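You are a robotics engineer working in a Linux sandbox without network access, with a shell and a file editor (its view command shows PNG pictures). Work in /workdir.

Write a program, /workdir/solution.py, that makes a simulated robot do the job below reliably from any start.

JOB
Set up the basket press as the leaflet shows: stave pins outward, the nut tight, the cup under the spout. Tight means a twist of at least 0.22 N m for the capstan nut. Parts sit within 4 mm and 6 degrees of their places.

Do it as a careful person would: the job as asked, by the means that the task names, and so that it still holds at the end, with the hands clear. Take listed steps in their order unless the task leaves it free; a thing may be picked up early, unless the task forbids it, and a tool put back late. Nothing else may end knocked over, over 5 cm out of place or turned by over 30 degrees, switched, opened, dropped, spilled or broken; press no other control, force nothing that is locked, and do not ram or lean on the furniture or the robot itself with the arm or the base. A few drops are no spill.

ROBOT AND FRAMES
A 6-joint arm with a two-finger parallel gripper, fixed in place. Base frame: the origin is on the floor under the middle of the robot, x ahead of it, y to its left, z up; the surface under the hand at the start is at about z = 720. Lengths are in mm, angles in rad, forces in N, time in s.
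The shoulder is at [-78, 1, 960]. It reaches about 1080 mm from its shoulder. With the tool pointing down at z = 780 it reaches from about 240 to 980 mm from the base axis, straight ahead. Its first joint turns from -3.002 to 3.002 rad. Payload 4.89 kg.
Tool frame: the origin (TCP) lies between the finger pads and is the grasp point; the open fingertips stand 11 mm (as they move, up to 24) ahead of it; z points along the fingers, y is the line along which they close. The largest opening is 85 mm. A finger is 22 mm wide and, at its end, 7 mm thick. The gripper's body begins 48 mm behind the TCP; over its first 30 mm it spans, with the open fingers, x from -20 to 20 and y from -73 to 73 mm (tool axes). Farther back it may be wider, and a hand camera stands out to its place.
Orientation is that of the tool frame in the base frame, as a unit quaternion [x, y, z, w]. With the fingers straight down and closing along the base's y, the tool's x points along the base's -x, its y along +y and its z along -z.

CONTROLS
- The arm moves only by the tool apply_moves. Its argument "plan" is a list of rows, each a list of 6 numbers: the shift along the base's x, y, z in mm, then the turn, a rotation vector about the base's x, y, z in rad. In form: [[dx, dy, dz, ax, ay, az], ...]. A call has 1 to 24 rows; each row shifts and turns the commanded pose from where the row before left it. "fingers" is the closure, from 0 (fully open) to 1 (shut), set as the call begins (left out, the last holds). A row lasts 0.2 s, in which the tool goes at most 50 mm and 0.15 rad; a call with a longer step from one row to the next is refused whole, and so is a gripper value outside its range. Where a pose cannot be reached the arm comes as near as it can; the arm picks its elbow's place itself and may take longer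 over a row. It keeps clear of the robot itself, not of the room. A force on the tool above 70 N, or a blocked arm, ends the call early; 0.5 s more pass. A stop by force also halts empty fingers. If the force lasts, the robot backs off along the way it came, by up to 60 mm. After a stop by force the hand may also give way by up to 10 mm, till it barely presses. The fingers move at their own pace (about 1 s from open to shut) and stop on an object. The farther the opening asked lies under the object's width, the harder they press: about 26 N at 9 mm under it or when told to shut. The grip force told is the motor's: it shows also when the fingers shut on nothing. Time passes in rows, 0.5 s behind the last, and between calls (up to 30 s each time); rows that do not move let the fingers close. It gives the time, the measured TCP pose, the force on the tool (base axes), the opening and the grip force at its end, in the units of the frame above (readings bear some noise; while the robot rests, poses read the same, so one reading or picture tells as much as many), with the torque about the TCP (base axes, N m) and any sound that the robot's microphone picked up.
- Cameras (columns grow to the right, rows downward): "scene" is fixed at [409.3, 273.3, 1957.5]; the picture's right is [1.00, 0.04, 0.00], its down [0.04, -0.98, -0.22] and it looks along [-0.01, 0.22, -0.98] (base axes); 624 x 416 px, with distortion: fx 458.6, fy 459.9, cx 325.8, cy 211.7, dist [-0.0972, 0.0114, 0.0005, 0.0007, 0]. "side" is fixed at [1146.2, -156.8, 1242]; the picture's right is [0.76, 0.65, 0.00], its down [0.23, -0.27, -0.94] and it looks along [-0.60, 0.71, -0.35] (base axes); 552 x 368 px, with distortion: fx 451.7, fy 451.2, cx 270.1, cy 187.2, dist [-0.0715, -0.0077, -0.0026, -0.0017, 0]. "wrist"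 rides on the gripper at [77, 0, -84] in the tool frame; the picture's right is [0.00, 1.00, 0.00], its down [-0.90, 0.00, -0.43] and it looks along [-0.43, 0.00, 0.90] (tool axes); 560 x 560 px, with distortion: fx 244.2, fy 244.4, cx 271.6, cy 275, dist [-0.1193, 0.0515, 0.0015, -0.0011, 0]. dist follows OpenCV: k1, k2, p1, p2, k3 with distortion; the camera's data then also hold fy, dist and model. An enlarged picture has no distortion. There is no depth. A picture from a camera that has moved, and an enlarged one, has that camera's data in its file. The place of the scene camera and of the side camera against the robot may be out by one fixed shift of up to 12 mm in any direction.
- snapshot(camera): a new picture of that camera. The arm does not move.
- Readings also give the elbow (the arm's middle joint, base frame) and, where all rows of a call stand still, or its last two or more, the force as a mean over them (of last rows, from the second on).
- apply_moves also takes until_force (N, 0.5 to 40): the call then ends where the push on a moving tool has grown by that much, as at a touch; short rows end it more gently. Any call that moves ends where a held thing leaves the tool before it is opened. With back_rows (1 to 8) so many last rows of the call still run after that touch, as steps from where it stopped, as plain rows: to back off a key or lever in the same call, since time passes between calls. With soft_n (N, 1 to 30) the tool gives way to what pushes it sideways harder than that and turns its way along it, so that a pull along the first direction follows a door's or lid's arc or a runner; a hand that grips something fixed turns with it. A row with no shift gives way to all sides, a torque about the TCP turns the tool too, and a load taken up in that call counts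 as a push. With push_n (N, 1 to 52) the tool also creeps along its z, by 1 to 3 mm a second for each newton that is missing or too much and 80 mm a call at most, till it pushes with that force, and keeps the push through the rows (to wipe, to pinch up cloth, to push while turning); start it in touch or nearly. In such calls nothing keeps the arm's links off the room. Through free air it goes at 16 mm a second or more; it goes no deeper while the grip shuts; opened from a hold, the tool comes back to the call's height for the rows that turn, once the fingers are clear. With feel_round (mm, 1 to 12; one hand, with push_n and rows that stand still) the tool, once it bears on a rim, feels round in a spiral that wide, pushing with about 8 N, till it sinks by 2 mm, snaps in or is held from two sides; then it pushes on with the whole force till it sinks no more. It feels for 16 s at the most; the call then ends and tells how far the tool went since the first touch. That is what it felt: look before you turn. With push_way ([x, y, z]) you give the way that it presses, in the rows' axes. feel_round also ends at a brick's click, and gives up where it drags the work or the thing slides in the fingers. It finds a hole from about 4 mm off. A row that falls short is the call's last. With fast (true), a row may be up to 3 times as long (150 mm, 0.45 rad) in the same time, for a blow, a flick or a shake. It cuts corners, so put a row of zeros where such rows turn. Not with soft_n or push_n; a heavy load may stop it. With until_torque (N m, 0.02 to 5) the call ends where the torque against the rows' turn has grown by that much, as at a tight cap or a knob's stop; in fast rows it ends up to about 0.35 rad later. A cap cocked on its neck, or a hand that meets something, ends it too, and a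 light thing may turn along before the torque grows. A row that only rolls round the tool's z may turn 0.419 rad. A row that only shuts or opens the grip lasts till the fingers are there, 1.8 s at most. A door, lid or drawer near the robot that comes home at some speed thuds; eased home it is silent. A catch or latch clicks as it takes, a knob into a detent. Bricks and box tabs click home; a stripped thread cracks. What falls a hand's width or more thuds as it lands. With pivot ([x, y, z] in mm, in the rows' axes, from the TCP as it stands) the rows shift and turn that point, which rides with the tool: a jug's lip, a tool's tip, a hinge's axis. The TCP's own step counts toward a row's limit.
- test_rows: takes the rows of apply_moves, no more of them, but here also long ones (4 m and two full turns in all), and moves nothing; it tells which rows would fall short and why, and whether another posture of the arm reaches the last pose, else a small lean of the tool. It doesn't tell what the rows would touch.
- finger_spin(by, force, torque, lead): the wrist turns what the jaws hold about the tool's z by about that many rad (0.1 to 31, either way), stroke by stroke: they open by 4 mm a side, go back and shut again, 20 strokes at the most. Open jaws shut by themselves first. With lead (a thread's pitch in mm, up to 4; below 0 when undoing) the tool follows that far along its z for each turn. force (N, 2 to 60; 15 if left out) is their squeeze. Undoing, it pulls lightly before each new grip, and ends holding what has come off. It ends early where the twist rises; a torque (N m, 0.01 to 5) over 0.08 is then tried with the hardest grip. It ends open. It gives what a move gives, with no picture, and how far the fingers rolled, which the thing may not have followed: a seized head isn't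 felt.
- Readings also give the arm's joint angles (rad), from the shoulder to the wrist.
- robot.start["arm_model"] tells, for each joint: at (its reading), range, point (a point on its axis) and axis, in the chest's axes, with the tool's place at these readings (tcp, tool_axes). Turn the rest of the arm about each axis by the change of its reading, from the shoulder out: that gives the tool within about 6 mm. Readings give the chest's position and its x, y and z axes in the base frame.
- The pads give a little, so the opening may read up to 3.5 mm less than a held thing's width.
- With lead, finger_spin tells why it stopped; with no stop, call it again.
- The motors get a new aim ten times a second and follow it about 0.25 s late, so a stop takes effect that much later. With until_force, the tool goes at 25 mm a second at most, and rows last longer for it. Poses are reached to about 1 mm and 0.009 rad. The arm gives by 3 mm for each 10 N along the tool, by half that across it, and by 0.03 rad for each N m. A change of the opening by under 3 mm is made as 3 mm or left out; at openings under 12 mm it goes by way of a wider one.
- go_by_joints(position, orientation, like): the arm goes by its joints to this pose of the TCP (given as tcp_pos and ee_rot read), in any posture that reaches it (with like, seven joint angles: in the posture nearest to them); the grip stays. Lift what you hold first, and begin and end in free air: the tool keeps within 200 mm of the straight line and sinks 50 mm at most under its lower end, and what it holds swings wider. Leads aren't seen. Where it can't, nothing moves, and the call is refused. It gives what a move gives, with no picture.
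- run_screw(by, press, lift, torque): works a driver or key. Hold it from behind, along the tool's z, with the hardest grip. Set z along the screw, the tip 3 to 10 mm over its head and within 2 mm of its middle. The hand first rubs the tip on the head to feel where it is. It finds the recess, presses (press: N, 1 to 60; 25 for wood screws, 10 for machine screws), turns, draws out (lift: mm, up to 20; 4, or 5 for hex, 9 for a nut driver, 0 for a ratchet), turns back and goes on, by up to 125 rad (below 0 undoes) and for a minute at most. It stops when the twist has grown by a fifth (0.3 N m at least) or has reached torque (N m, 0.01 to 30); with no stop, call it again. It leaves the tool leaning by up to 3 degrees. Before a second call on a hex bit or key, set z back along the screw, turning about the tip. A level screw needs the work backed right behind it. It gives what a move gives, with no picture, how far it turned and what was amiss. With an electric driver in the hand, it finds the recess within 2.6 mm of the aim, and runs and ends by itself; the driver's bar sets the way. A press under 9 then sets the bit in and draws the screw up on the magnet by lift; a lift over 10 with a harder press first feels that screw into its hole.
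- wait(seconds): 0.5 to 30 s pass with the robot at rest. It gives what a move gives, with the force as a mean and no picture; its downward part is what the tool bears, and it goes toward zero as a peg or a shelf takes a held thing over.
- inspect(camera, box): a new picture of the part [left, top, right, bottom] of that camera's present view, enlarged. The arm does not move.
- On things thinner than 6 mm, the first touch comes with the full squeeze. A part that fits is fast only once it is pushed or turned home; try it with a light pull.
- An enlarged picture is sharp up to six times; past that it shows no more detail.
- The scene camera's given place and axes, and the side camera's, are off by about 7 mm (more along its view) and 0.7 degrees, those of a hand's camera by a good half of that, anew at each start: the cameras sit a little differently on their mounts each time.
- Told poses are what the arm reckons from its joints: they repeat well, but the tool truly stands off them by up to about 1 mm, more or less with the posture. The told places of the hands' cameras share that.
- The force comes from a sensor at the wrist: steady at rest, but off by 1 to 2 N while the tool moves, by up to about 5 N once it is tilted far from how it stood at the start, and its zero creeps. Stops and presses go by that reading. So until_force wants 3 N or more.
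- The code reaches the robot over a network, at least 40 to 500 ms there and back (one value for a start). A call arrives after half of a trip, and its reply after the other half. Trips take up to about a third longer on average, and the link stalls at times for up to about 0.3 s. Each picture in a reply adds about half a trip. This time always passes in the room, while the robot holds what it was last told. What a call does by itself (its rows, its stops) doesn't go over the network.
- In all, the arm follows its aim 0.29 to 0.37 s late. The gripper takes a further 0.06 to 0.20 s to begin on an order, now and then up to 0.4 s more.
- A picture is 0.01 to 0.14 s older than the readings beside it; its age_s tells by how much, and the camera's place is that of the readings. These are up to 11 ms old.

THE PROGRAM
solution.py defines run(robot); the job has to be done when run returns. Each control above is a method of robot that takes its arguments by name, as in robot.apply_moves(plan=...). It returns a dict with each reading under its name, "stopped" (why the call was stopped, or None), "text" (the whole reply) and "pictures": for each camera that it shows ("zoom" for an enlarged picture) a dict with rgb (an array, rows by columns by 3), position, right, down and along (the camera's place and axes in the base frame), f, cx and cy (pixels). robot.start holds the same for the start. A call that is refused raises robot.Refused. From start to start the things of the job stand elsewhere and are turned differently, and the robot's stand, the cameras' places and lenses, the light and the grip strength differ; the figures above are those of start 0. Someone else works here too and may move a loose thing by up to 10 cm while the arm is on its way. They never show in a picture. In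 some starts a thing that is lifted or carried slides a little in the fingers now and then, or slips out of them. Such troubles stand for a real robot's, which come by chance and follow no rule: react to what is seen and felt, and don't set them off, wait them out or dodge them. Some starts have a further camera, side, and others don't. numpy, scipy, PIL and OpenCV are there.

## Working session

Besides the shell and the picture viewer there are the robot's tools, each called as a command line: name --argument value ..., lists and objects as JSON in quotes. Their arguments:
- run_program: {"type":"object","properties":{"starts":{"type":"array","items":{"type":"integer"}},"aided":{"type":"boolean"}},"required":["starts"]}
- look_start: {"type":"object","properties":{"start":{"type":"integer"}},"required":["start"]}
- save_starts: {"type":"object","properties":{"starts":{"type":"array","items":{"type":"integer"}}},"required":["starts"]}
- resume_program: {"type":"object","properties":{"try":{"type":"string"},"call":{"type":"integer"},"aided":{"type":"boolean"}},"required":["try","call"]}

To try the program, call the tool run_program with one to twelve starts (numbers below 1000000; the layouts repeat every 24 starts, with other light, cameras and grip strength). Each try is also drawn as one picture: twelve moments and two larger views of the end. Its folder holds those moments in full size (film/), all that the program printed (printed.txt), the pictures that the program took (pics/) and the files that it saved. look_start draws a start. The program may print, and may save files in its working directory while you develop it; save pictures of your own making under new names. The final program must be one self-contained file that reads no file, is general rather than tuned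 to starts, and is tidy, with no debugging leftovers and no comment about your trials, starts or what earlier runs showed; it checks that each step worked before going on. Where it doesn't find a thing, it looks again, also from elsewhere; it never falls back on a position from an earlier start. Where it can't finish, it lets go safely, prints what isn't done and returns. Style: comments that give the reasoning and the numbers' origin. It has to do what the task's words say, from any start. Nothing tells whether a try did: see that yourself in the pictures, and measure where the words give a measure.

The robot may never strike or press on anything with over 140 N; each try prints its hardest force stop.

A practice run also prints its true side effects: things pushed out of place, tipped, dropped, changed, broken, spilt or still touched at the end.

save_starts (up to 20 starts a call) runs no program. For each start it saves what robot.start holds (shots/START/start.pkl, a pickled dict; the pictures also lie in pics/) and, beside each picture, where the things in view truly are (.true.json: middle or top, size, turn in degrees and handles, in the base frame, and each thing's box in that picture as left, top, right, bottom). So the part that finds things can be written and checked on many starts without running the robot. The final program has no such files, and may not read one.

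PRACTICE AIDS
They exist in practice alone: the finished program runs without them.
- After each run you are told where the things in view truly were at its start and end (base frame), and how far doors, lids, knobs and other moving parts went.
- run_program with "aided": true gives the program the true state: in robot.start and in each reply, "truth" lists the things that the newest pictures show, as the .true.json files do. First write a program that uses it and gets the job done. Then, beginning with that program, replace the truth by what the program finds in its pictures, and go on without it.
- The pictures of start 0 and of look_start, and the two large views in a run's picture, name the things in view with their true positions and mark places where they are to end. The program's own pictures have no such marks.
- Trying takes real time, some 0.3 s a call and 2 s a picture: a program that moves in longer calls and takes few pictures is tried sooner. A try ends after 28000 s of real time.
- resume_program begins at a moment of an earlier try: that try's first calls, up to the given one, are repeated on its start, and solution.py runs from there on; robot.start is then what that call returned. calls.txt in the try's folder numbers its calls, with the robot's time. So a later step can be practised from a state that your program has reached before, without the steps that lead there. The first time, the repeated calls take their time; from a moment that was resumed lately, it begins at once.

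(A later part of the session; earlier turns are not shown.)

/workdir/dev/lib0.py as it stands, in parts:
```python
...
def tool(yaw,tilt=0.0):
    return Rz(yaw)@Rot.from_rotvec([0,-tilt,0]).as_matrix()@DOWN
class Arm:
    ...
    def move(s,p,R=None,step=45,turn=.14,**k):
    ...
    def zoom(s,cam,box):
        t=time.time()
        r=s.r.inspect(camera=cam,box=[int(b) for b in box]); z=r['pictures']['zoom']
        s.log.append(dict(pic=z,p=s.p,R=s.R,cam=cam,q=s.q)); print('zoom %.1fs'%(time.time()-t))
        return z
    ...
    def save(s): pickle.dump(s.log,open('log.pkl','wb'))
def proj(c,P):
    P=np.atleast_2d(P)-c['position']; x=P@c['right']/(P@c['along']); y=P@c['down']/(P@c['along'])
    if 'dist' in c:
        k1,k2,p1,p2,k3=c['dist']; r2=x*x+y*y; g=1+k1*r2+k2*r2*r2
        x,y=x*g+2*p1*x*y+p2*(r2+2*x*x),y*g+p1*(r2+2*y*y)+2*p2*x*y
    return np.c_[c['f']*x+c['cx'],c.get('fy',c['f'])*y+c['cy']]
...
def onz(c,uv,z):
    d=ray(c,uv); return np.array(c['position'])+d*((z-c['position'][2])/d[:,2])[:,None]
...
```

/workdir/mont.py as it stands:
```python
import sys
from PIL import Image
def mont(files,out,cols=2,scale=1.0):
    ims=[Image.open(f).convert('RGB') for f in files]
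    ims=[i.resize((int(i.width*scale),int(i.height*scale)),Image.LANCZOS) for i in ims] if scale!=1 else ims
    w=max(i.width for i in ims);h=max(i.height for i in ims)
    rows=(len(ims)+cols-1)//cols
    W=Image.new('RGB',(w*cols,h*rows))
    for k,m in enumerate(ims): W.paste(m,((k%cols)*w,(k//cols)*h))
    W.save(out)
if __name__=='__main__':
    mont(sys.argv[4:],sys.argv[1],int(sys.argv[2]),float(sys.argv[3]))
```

```bash
cd /workdir; d=$(ls -d runs/* | tail -1); cat $d/printed.txt | cut -c1-220 | head -120; ls $d $d/pics | grep -v json | tr '\n' ' '
```

```text
move [ 200  560 1100] -> [ 199.6  560.1 1099.5] t 2.2 F [-0.6, -0.2, 0.1] gap 85.2 None [] 1.2s
t: 2.2
tcp_pos: [199.6, 560.1, 1099.5]
ee_rot: [-0.435, 0.9, 0.001, 0.0]
force: [-0.6, -0.2, 0.1]
torque: [0.04, -0.08, 0.0]
finger_gap: 85.2
grip_force: 0.1
joint angles: [1.091, 0.169, 0.0, 1.497, 1.665, 1.569, 0.19]
elbow: [87.1, 65.9, 1379.0]
joints allow a turn about the tool's z of: [2.793, -3.142]
chest position: [-0.0, -0.1, 960.0]
chest axes: [[1.0, -0.0001, 0.0], [0.0001, 1.0, 0.0], [0.0, 0.0, 1.0]]
move [ 443.57  637.32 1021.  ] -> [ 443.4  638.2 1021.9] t 4.9 F [-0.2, -0.7, 0.1] gap 85.2 None [] 1.5s
snap 0.9s ['stopped', 'text', 'taken', 'pictures']
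snap 0.8s ['stopped', 'text', 'taken', 'pictures']
zoom 0.9s
snap 0.7s ['stopped', 'text', 'taken', 'pictures']
zoom 0.6s
move [ 419.69  634.58 1021.  ] -> [ 419.2  634.6 1020.7] t 9.2 F [-0.3, -0.3, 0.0] gap 85.2 None [] 2.1s
snap 0.7s ['stopped', 'text', 'taken', 'pictures']
snap 0.6s ['stopped', 'text', 'taken', 'pictures']
zoom 0.8s
snap 0.7s ['stopped', 'text', 'taken', 'pictures']
zoom 0.6s
move [ 443.57  637.32 1021.  ] -> [ 443.4  636.9 1020.4] t 12.7 F [-0.5, -0.1, 0.4] gap 85.2 None [] 1.7s
snap 1.1s ['stopped', 'text', 'taken', 'pictures']
snap 0.7s ['stopped', 'text', 'taken', 'pictures']
zoom 0.6s
snap 0.7s ['stopped', 'text', 'taken', 'pictures']
zoom 0.7s
move [ 446.32  613.44 1021.  ] -> [ 446.6  612.2 1021.7] t 16.2 F [0.0, 0.5, -0.1] gap 85.2 None [] 1.7s
snap 0.9s ['stopped', 'text', 'taken', 'pictures']
snap 0.8s ['stopped', 'text', 'taken', 'pictures']
zoom 0.6s
snap 0.8s ['stopped', 'text', 'taken', 'pictures']
zoom 0.6s
move [ 427.5   607.91 1021.  ] -> [ 427.2  608.1 1020.1] t 19.1 F [-0.1, 0.0, 0.0] gap 85.2 None [] 1.4s
snap 1.1s ['stopped', 'text', 'taken', 'pictures']
snap 0.8s ['stopped', 'text', 'taken', 'pictures']
zoom 0.7s
snap 0.7s ['stopped', 'text', 'taken', 'pictures']
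zoom 0.7s
move [ 700  400 1000] -> [700.3 400.1 999.9] t 24.3 F [-0.1, 0.9, 0.4] gap 85.2 None [] 2.6s
move [800 300 900] -> [800.8 300.2 899. ] t 26.9 F [-0.2, 0.1, 0.3] gap 85.2 None [] 1.7s
t: 28.8
tcp_pos: [800.6, 300.4, 899.0]
ee_rot: [0.906, -0.423, 0.0, -0.003]
force: [-0.1, 0.3, -0.3]
mean force: [-0.12, 0.38, -0.16]
torque: [-0.05, -0.01, 0.0]
finger_gap: 85.2
grip_force: 0.1
joint angles: [0.215, 0.819, 0.0, 1.037, 1.859, 1.566, -2.054]
elbow: [362.1, 72.9, 1250.0]
joints allow a turn about the tool's z of: [5.061, -0.873]
chest position: [-0.0, -0.1, 960.0]
chest axes: [[1.0, 0.0, 0.0], [0.0, 1.0, 0.0], [0.0, 0.0, 1.0]]
snap 0.6s ['stopped', 'text', 'taken', 'pictures']
zoom 0.6s
t: 31.4
tcp_pos: [800.6, 300.3, 899.0]
ee_rot: [0.906, -0.423, 0.0, -0.003]
force: [-0.1, 0.3, -0.2]
mean force: [-0.1, 0.34, -0.16]
torque: [-0.04, -0.02, 0.01]
finger_gap: 43.2
grip_force: 0.0
joint angles: [0.215, 0.819, 0.0, 1.037, 1.859, 1.566, -2.054]
elbow: [362.1, 72.9, 1250.0]
joints allow a turn about the tool's z of: [5.061, -0.873]
chest position: [-0.0, -0.1, 960.0]
chest axes: [[1.0, 0.0, 0.0], [0.0, 1.0, 0.0], [0.0, 0.0, 1.0]]
snap 1.1s ['stopped', 'text', 'taken', 'pictures']
zoom 0.6s
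t: 33.8
tcp_pos: [800.6, 300.4, 899.0]
ee_rot: [0.906, -0.423, 0.0, -0.003]
force: [-0.3, 0.5, -0.2]
mean force: [-0.12, 0.34, -0.18]
torque: [-0.07, -0.04, 0.01]
finger_gap: 21.2
grip_force: 0.1
joint angles: [0.215, 0.819, 0.0, 1.037, 1.859, 1.566, -2.054]
elbow: [362.1, 72.9, 1250.0]
joints allow a turn about the tool's z of: [5.061, -0.873]
chest position: [-0.0, -0.1, 960.0]
chest axes: [[1.0, 0.0, 0.0], [0.0, 1.0, 0.0], [0.0, 0.0, 1.0]]
snap 0.8s ['stopped', 'text', 'taken', 'pictures']
zoom 0.6s
t: 36.2
tcp_pos: [800.6, 300.4, 899.0]
ee_rot: [0.906, -0.423, 0.0, -0.003]
force: [-0.2, 0.4, -0.1]
mean force: [-0.08, 0.36, -0.16]
torque: [-0.05, -0.01, 0.0]
finger_gap: 0.0
grip_force: 20.4
joint angles: [0.215, 0.819, 0.0, 1.037, 1.859, 1.566, -2.054]
elbow: [362.1, 72.9, 1250.0]
joints allow a turn about the tool's z of: [5.061, -0.873]
chest position: [-0.0, -0.1, 960.0]
chest axes: [[1.0, 0.0, 0.0], [0.0, 1.0, 0.0], [0.0, 0.0, 1.0]]
snap 0.7s ['stopped', 'text', 'taken', 'pictures']
zoom 0.6s
move [800 300 900] -> [799.4 300.2 900.2] t 39.4 F [0.1, -0.1, 0.0] gap 0.0 None [] 2.2s
snap 1.2s ['stopped', 'text', 'taken', 'pictures']
zoom 0.6s
snap 0.9s ['stopped', 'text', 'taken', 'pictures']
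runs/005_start0: calls.txt film film.png log.pkl pics printed.txt solution.py  runs/005_start0/pics: 000_scene.png 000_side.png 000_wrist.png 003_wrist.png 004_wrist.png 006_zoom.png 007_wrist.png 008_zoom.png 010_wrist.png 011_wrist.png 012_zoom.png 013_wrist.png 014_zoom.png 017_wrist.png 018_wrist.png 019_zoom.png 020_wrist.png 021_zoom.png 023_wrist.png 024_wrist.png 025_zoom.png 026_wrist.png 027_zoom.png 030_wrist.png 031_wrist.png 032_zoom.png 033_wrist.png 034_zoom.png 039_side.png 040_zoom.png 043_side.png 044_zoom.png 046_side.png 047_zoom.png 049_side.png 050_zoom.png 053_side.png 054_zoom.png 055_wrist.png 
```

```bash
cd /workdir; d=runs/005_start0/pics; python3 mont.py pics/a.png 3 1.15 $d/003_wrist.png $d/006_zoom.png $d/008_zoom.png $d/012_zoom.png $d/025_zoom.png $d/032_zoom.png;  python3 mont.py pics/b.png 3 1.15 $d/040_zoom.png $d/044_zoom.png $d/047_zoom.png $d/050_zoom.png $d/054_zoom.png $d/055_wrist.png
```

```text
(no output)
```

View /workdir/pics/a.png

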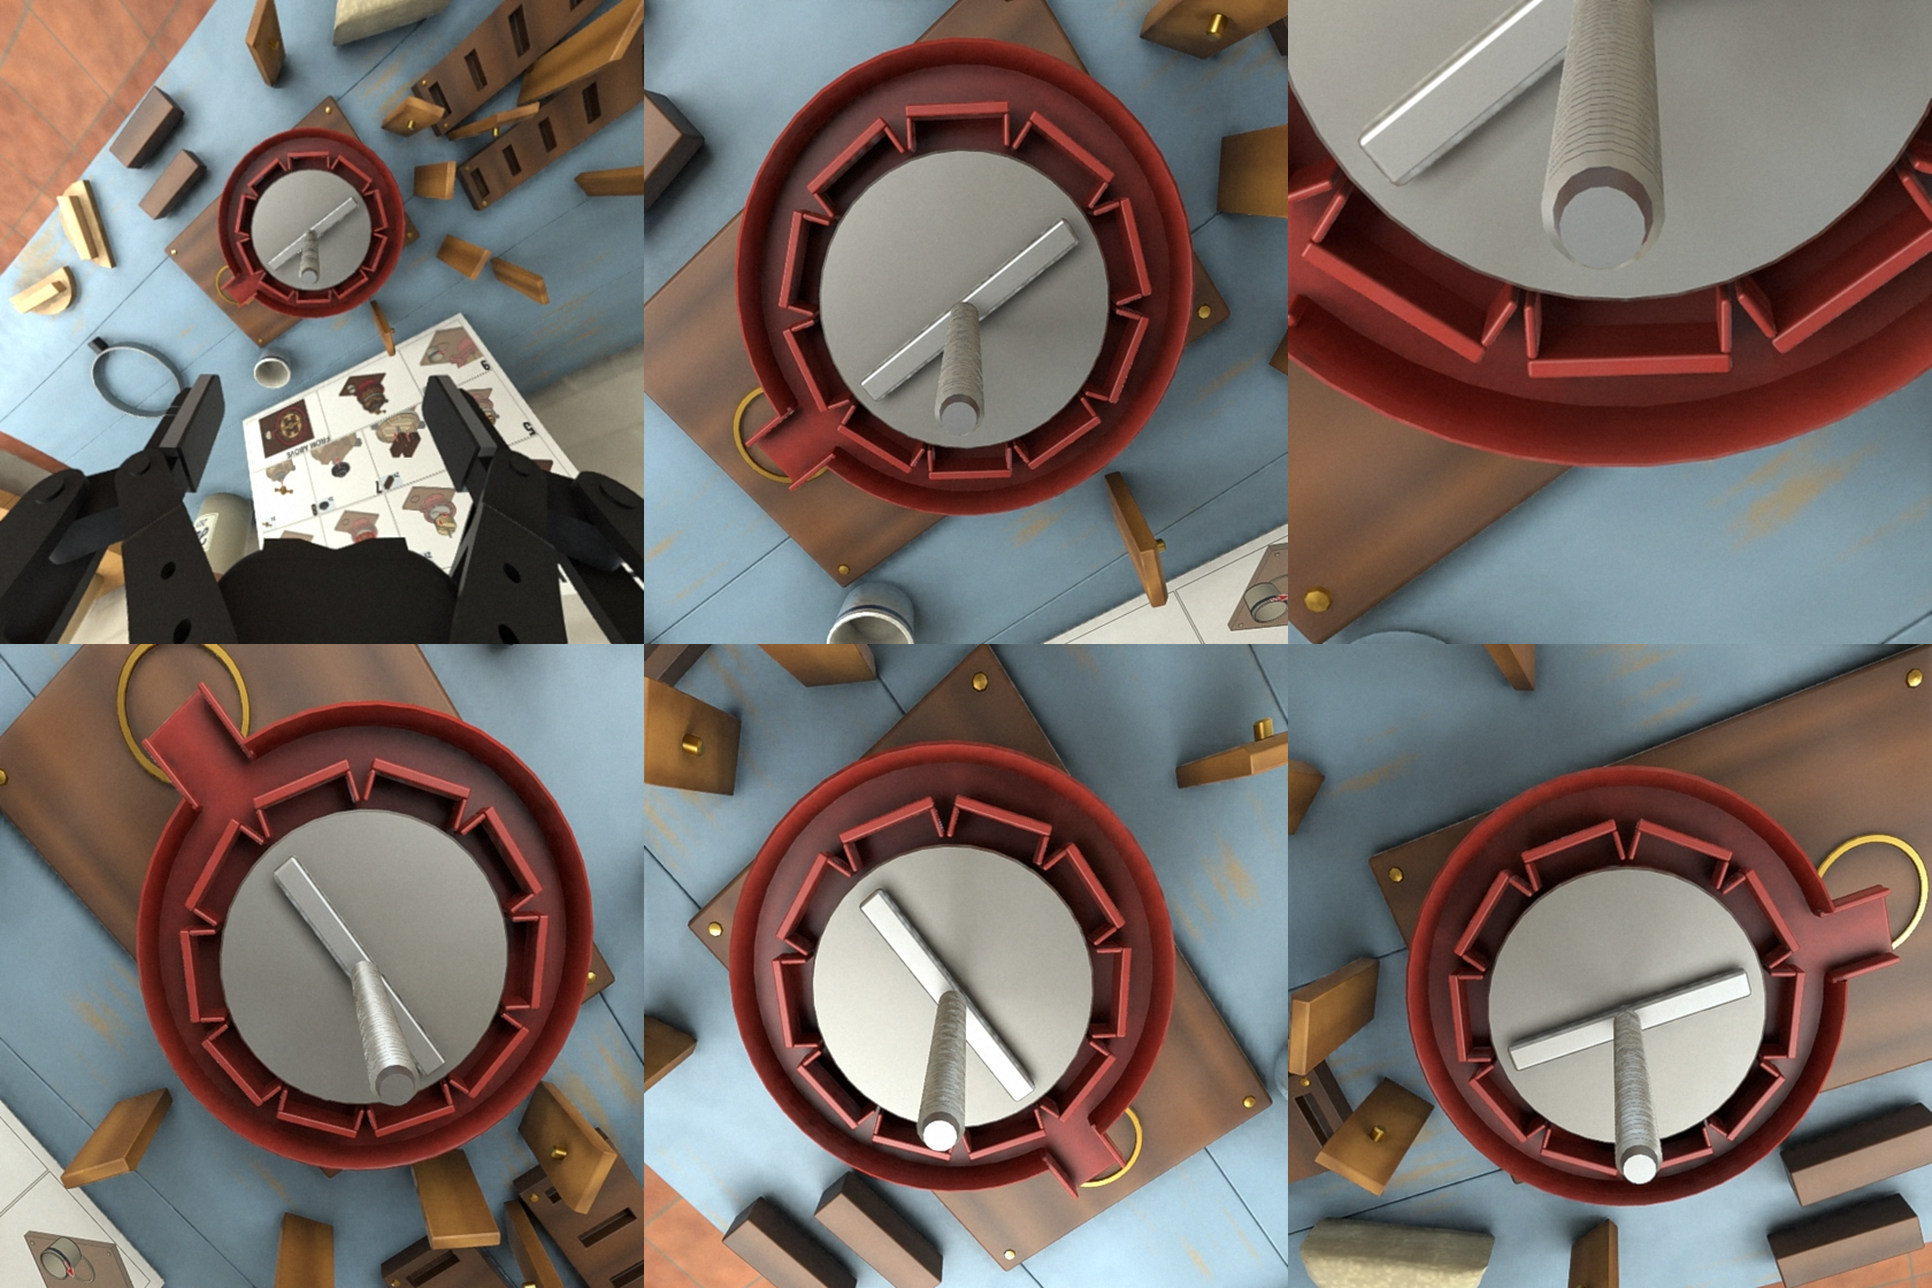

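View /workdir/pics/b.png

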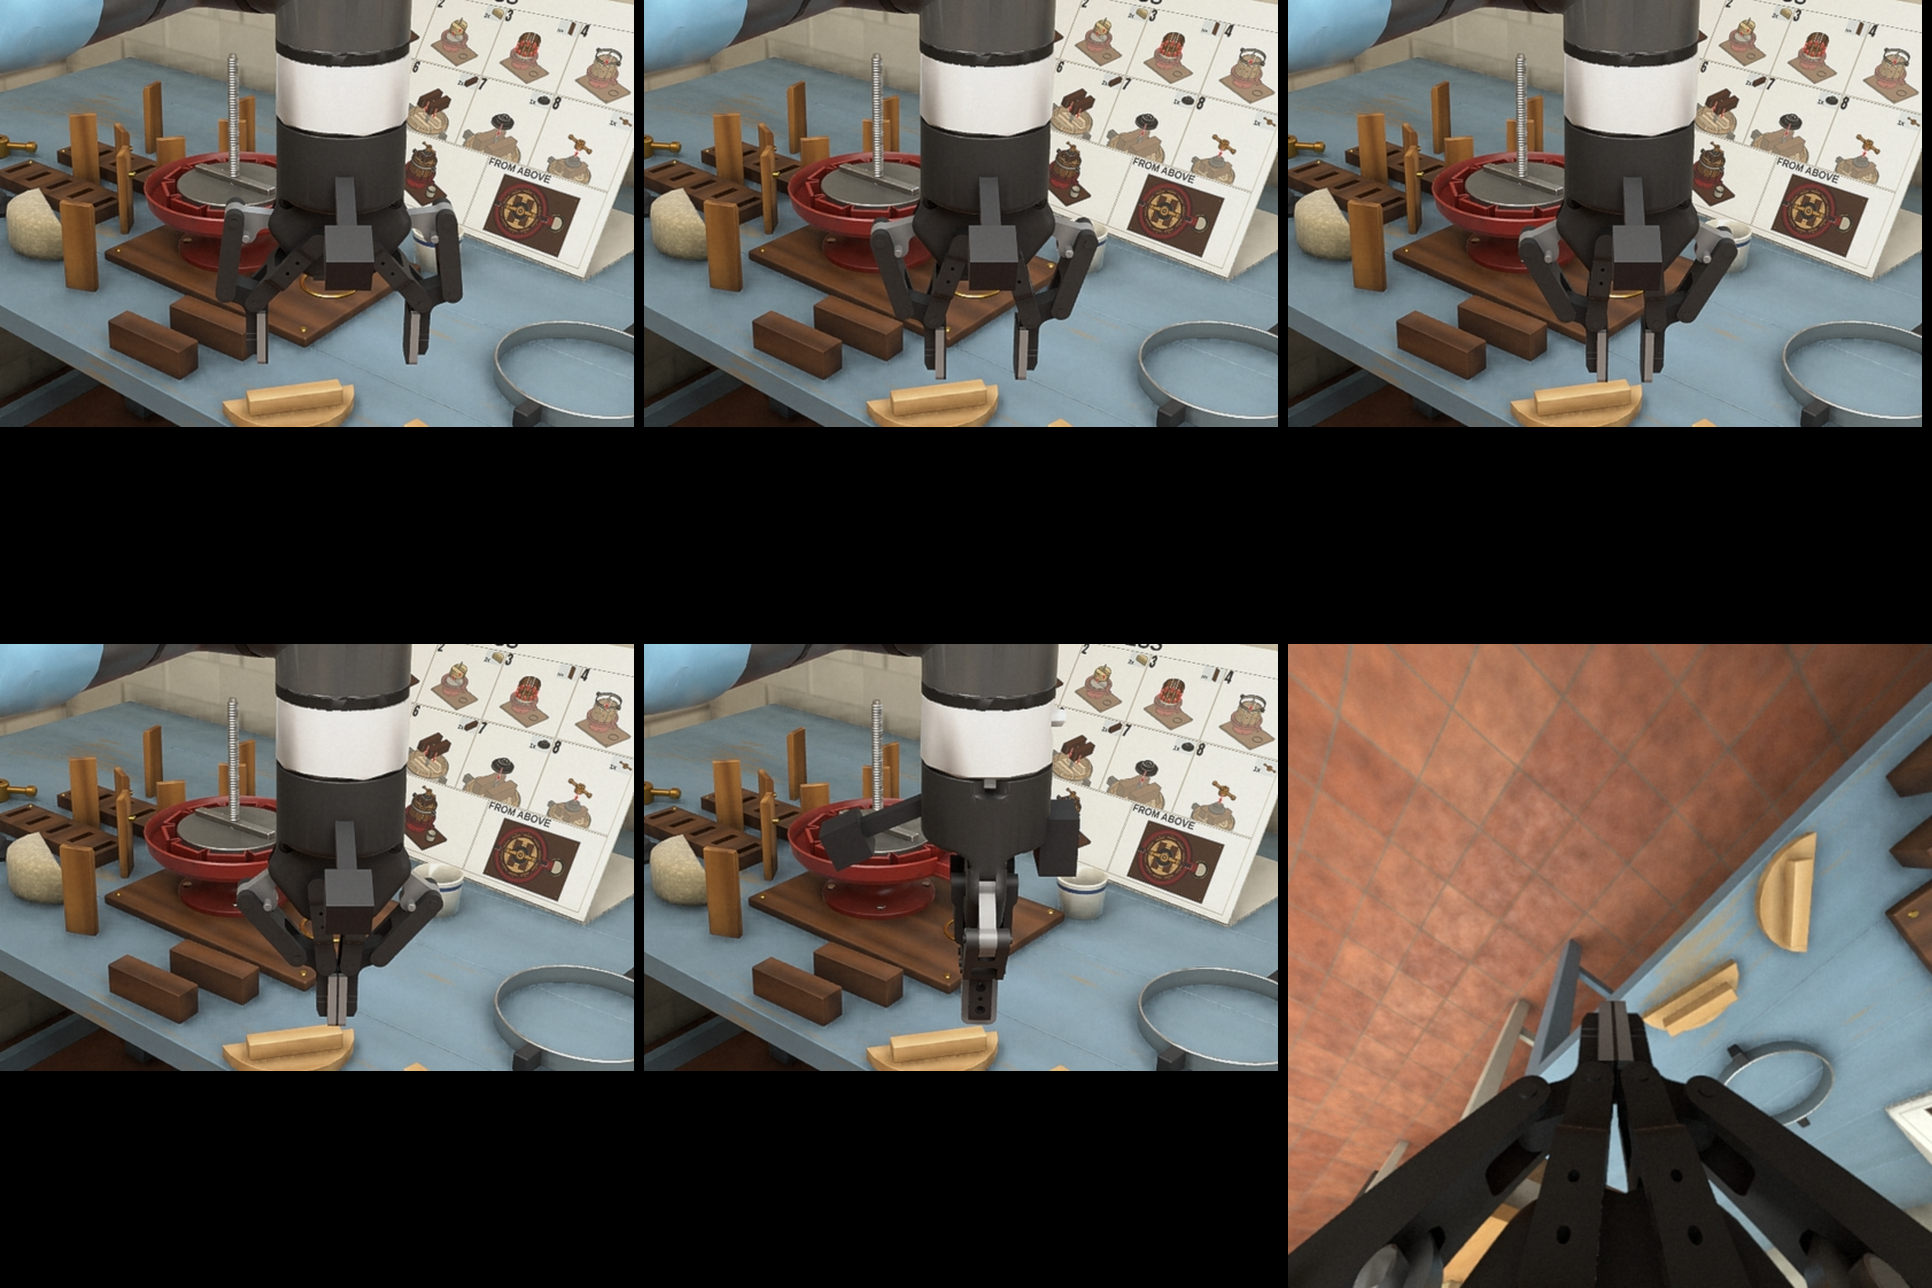

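```bash
cd /workdir; cat >> dev/lib0.py <<'EOF'
import builtins
_LOG=open('log.txt','a')
def print(*a): builtins.print(*a,file=_LOG,flush=True)
CAM=np.array([77,0,-84.]); CAMDIR=np.array([-.4299,0,.9028])
def wristcam(a):
    c=dict(a.r.start['pictures']['wrist']) if 'wrist' in a.r.start['pictures'] else dict(f=244.2,cx=271.6,cy=275.,fy=244.4,dist=np.array([-0.1193, 0.0515, 0.0015, -0.0011, 0]))
    c.update(position=a.p+a.R@CAM,right=a.R@[0,1,0],down=a.R@[-.9028,0,-.4299],along=a.R@CAMDIR); return c
def zoomat(a,P,mm):
    c=wristcam(a); uv=proj(c,P)[0]; size=max(94,mm*244/np.linalg.norm(c['position']-P))
    return a.zoom('wrist',[uv[0]-size/2,uv[1]-size/2,uv[0]+size/2,uv[1]+size/2])
def lookpose(P,yaw,tilt,dist,off=0.0):
    R=tool(yaw,tilt); d=R@Rot.from_rotvec([0,off,0]).as_matrix()@CAMDIR
    return np.array(P)-d*dist-R@CAM,R
EOF
python3 - <<'EOF'
import sys,json; sys.path.insert(0,'/workdir/dev')
import os; os.chdir('/tmp')
from lib0 import *
import builtins
c=pickle.load(open('/workdir/shots/0/start.pkl','rb'))['pictures']['scene']
for n,uv,z in [('nut',(172,172),740),('disc',(222,214),730),('cup',(404,140),760)]: builtins.print(n,onz(c,uv,z))
builtins.print(tool(0,0.5), tool(0,.5)@CAMDIR)
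EOF
```

```text
nut [[-37.73 639.65 740.  ]]
disc [[113.02 527.46 730.  ]]
cup [[608.   751.34 760.  ]]
[[-0.88  0.    0.48]
 [ 0.    1.    0.  ]
 [-0.48  0.   -0.88]] [ 0.81  0.   -0.59]
```

```bash
cd /workdir; cat > dev/e2.py <<'EOF'
def run(robot):
    a=Arm(robot)
    seen={}
    def note(r):
        for t in r.get('truth',[]):
            if t['name'] not in('press stave',): seen[(t['name'],tuple(t['centre']))]=t
    things=[('nut',(-38,640,735),130),('disc',(113,527,730),90),('bag',(236,480,745),150),('stave',(357,455,769),130),('block',(514,406,735),130),('plate',(675,417,734),150),('cup',(608,751,745),100),('hoop',(831,629,729),240),('press',(433,624,810),260)]
    for n,P,mm in things:
        az=np.arctan2(P[1],P[0]-60)
        views=[(az-1.3,0,230,0.2),(az+1.3,0,230,0.2),(az,0,260,.43),(az,.6,330,0)]
        if n=='hoop': views=[(az,0,300,0),(az-.9,.3,330,0),(az+.7,.3,330,0),(az,.6,330,0)]
        if n=='press': views=[(az-1.3,0,330,0.2),(az+1.3,0,330,0.2),(az,0,330,.43),(az,.7,350,0),(az+1.2,.7,350,0)]
        if n=='cup': views=[(az-1.0,0,260,0.2),(az+1.0,0,260,0.2),(az,0,280,.43),(az+.8,.5,300,0)]
        if n in('stave','block','plate','bag'): views[3]=(az+(1.2 if n!='plate' else -1.0),.6,300,0)
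        for yaw,tilt,dist,off in views:
            p,R=lookpose(P,yaw,tilt,dist,off)
            hi=max(a.p[2],p[2],1000)
            a.move([*a.p[:2],hi]); a.move([*p[:2],hi],R); a.move(p,R)
            zoomat(a,np.array(P,float),mm); a.log[-1]['name']=n
            r=robot.inspect(camera='wrist',box=[0,0,1,1]) if 0 else None
            note(a.lastzoom)
    for t in seen.values(): print(t)
    a.save()
EOF
sed -i "s/z=r\['pictures'\]\['zoom'\]/z=r['pictures']['zoom']; s.lastzoom=r/" dev/lib0.py; cat dev/lib0.py dev/e2.py > solution.py
```

```text
(no output)
```

run_program --starts '[0]' --aided true

```text
start 0: the program ran to its end; ended at 198 s after 148 calls; force stops 0; side effects: none; picture: runs/006_start0/film.png
truly, at the start (base frame, mm): press stave middle [252.0, 820.0, 769.0], turned 85.0 degrees; press stave middle [357.0, 455.0, 769.0], turned 23.0 degrees; press stave middle [286.0, 585.0, 769.0], turned -53.0 degrees; press stave middle [115.0, 783.0, 769.0], turned 106.0 degrees; press stave middle [430.0, 769.0, 769.0], turned 69.0 degrees; press stave middle [48.0, 440.0, 769.0], turned 17.0 degrees; press stave middle [289.0, 652.0, 769.0], turned 57.0 degrees; press stave middle [302.0, 748.0, 769.0], turned 33.0 degrees; press stave middle [222.0, 639.0, 769.0], turned -25.0 degrees; press stave middle [142.0, 640.0, 769.0], turned 53.0 degrees; steel hoop middle [831.0, 629.0, 729.0], turned 85.0 degrees; pulp bag middle [-39.0, 493.0, 745.0], turned 61.0 degrees; half plate middle [675.0, 417.0, 734.0], turned -126.0 degrees; pressing block middle [514.0, 406.0, 735.0], turned 93.0 degrees; pulp bag middle [236.0, 480.0, 745.0], turned 154.0 degrees; half plate middle [808.0, 442.0, 734.0], turned -12.0 degrees
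truly, at the end (base frame, mm): press stave middle [252.0, 820.0, 769.0], turned 85.0 degrees; press stave middle [357.0, 455.0, 769.0], turned 23.0 degrees; press stave middle [286.0, 585.0, 769.0], turned -53.0 degrees; press stave middle [115.0, 783.0, 769.0], turned 106.0 degrees; press stave middle [430.0, 769.0, 769.0], turned 69.0 degrees; press stave middle [48.0, 440.0, 769.0], turned 17.0 degrees; press stave middle [289.0, 652.0, 769.0], turned 57.0 degrees; press stave middle [302.0, 748.0, 769.0], turned 33.0 degrees; press stave middle [222.0, 639.0, 769.0], turned -25.0 degrees; press stave middle [142.0, 640.0, 769.0], turned 53.0 degrees; steel hoop middle [831.0, 629.0, 729.0], turned 85.0 degrees; pulp bag middle [-39.0, 493.0, 745.0], turned 61.0 degrees; half plate middle [675.0, 417.0, 734.0], turned -126.0 degrees; pressing block middle [514.0, 406.0, 735.0], turned 93.0 degrees; pulp bag middle [236.0, 480.0, 745.0], turned 154.0 degrees; half plate middle [808.0, 442.0, 734.0], turned -12.0 degrees
```

```bash
cd /workdir; d=$(ls -d runs/* | tail -1); echo $d; grep "^{" $d/log.txt; grep -v None $d/log.txt | grep move; ls $d/pics | grep png | tr '\n' ' '
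```

```text
runs/006_start0
{'name': 'steel hoop', 'centre': [831.0, 629.0, 729.0], 'size': [204.0, 157.0, 18.0], 'yaw': 85.0, 'tilt': 0, 'foot_top_z': [720.0, 738.0]}
{'name': 'pulp bag', 'centre': [-39.0, 493.0, 745.0], 'size': [114.0, 49.0, 50.0], 'yaw': 61.0, 'tilt': 0, 'foot_top_z': [720.0, 770.0]}
{'name': 'half plate', 'centre': [675.0, 417.0, 734.0], 'size': [116.0, 50.0, 28.0], 'yaw': -126.0, 'tilt': 0, 'foot_top_z': [720.0, 748.0]}
{'name': 'pressing block', 'centre': [514.0, 406.0, 735.0], 'size': [26.0, 90.0, 30.0], 'yaw': 93.0, 'tilt': 0, 'foot_top_z': [720.0, 750.0]}
{'name': 'pulp bag', 'centre': [236.0, 480.0, 745.0], 'size': [114.0, 49.0, 50.0], 'yaw': 154.0, 'tilt': 0, 'foot_top_z': [720.0, 770.0]}
{'name': 'half plate', 'centre': [808.0, 442.0, 734.0], 'size': [116.0, 50.0, 28.0], 'yaw': -12.0, 'tilt': 0, 'foot_top_z': [720.0, 748.0]}
000_scene.png 000_side.png 000_wrist.png 004_zoom.png 010_zoom.png 015_zoom.png 019_zoom.png 024_zoom.png 030_zoom.png 035_zoom.png 039_zoom.png 044_zoom.png 049_zoom.png 054_zoom.png 059_zoom.png 064_zoom.png 069_zoom.png 074_zoom.png 079_zoom.png 084_zoom.png 089_zoom.png 094_zoom.png 098_zoom.png 103_zoom.png 108_zoom.png 113_zoom.png 118_zoom.png 122_zoom.png 127_zoom.png 131_zoom.png 136_zoom.png 140_zoom.png 145_zoom.png 149_zoom.png 154_zoom.png 158_zoom.png 163_zoom.png 167_zoom.png 171_zoom.png 176_zoom.png 
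```

```bash
cd /workdir; python3 - <<'EOF'
import pickle,numpy as np
from PIL import Image
L=pickle.load(open('runs/006_start0/log.pkl','rb'))
print([(i,l['name']) for i,l in enumerate(L)])
def sheet(idx,out,cols,sz):
    W=Image.new('RGB',(sz*cols,sz*((len(idx)+cols-1)//cols)))
    for k,i in enumerate(idx): W.paste(Image.fromarray(L[i]['pic']['rgb']).resize((sz,sz),Image.LANCZOS),((k%cols)*sz,(k//cols)*sz))
    W.save(out)
sheet(range(16),'pics/a.png',4,400); sheet(range(16,32),'pics/b.png',4,400)
EOF
```

```text
[(0, 'nut'), (1, 'nut'), (2, 'nut'), (3, 'nut'), (4, 'disc'), (5, 'disc'), (6, 'disc'), (7, 'disc'), (8, 'bag'), (9, 'bag'), (10, 'bag'), (11, 'bag'), (12, 'stave'), (13, 'stave'), (14, 'stave'), (15, 'stave'), (16, 'block'), (17, 'block'), (18, 'block'), (19, 'block'), (20, 'plate'), (21, 'plate'), (22, 'plate'), (23, 'plate'), (24, 'cup'), (25, 'cup'), (26, 'cup'), (27, 'cup'), (28, 'hoop'), (29, 'hoop'), (30, 'hoop'), (31, 'hoop'), (32, 'press'), (33, 'press'), (34, 'press'), (35, 'press'), (36, 'press')]
```

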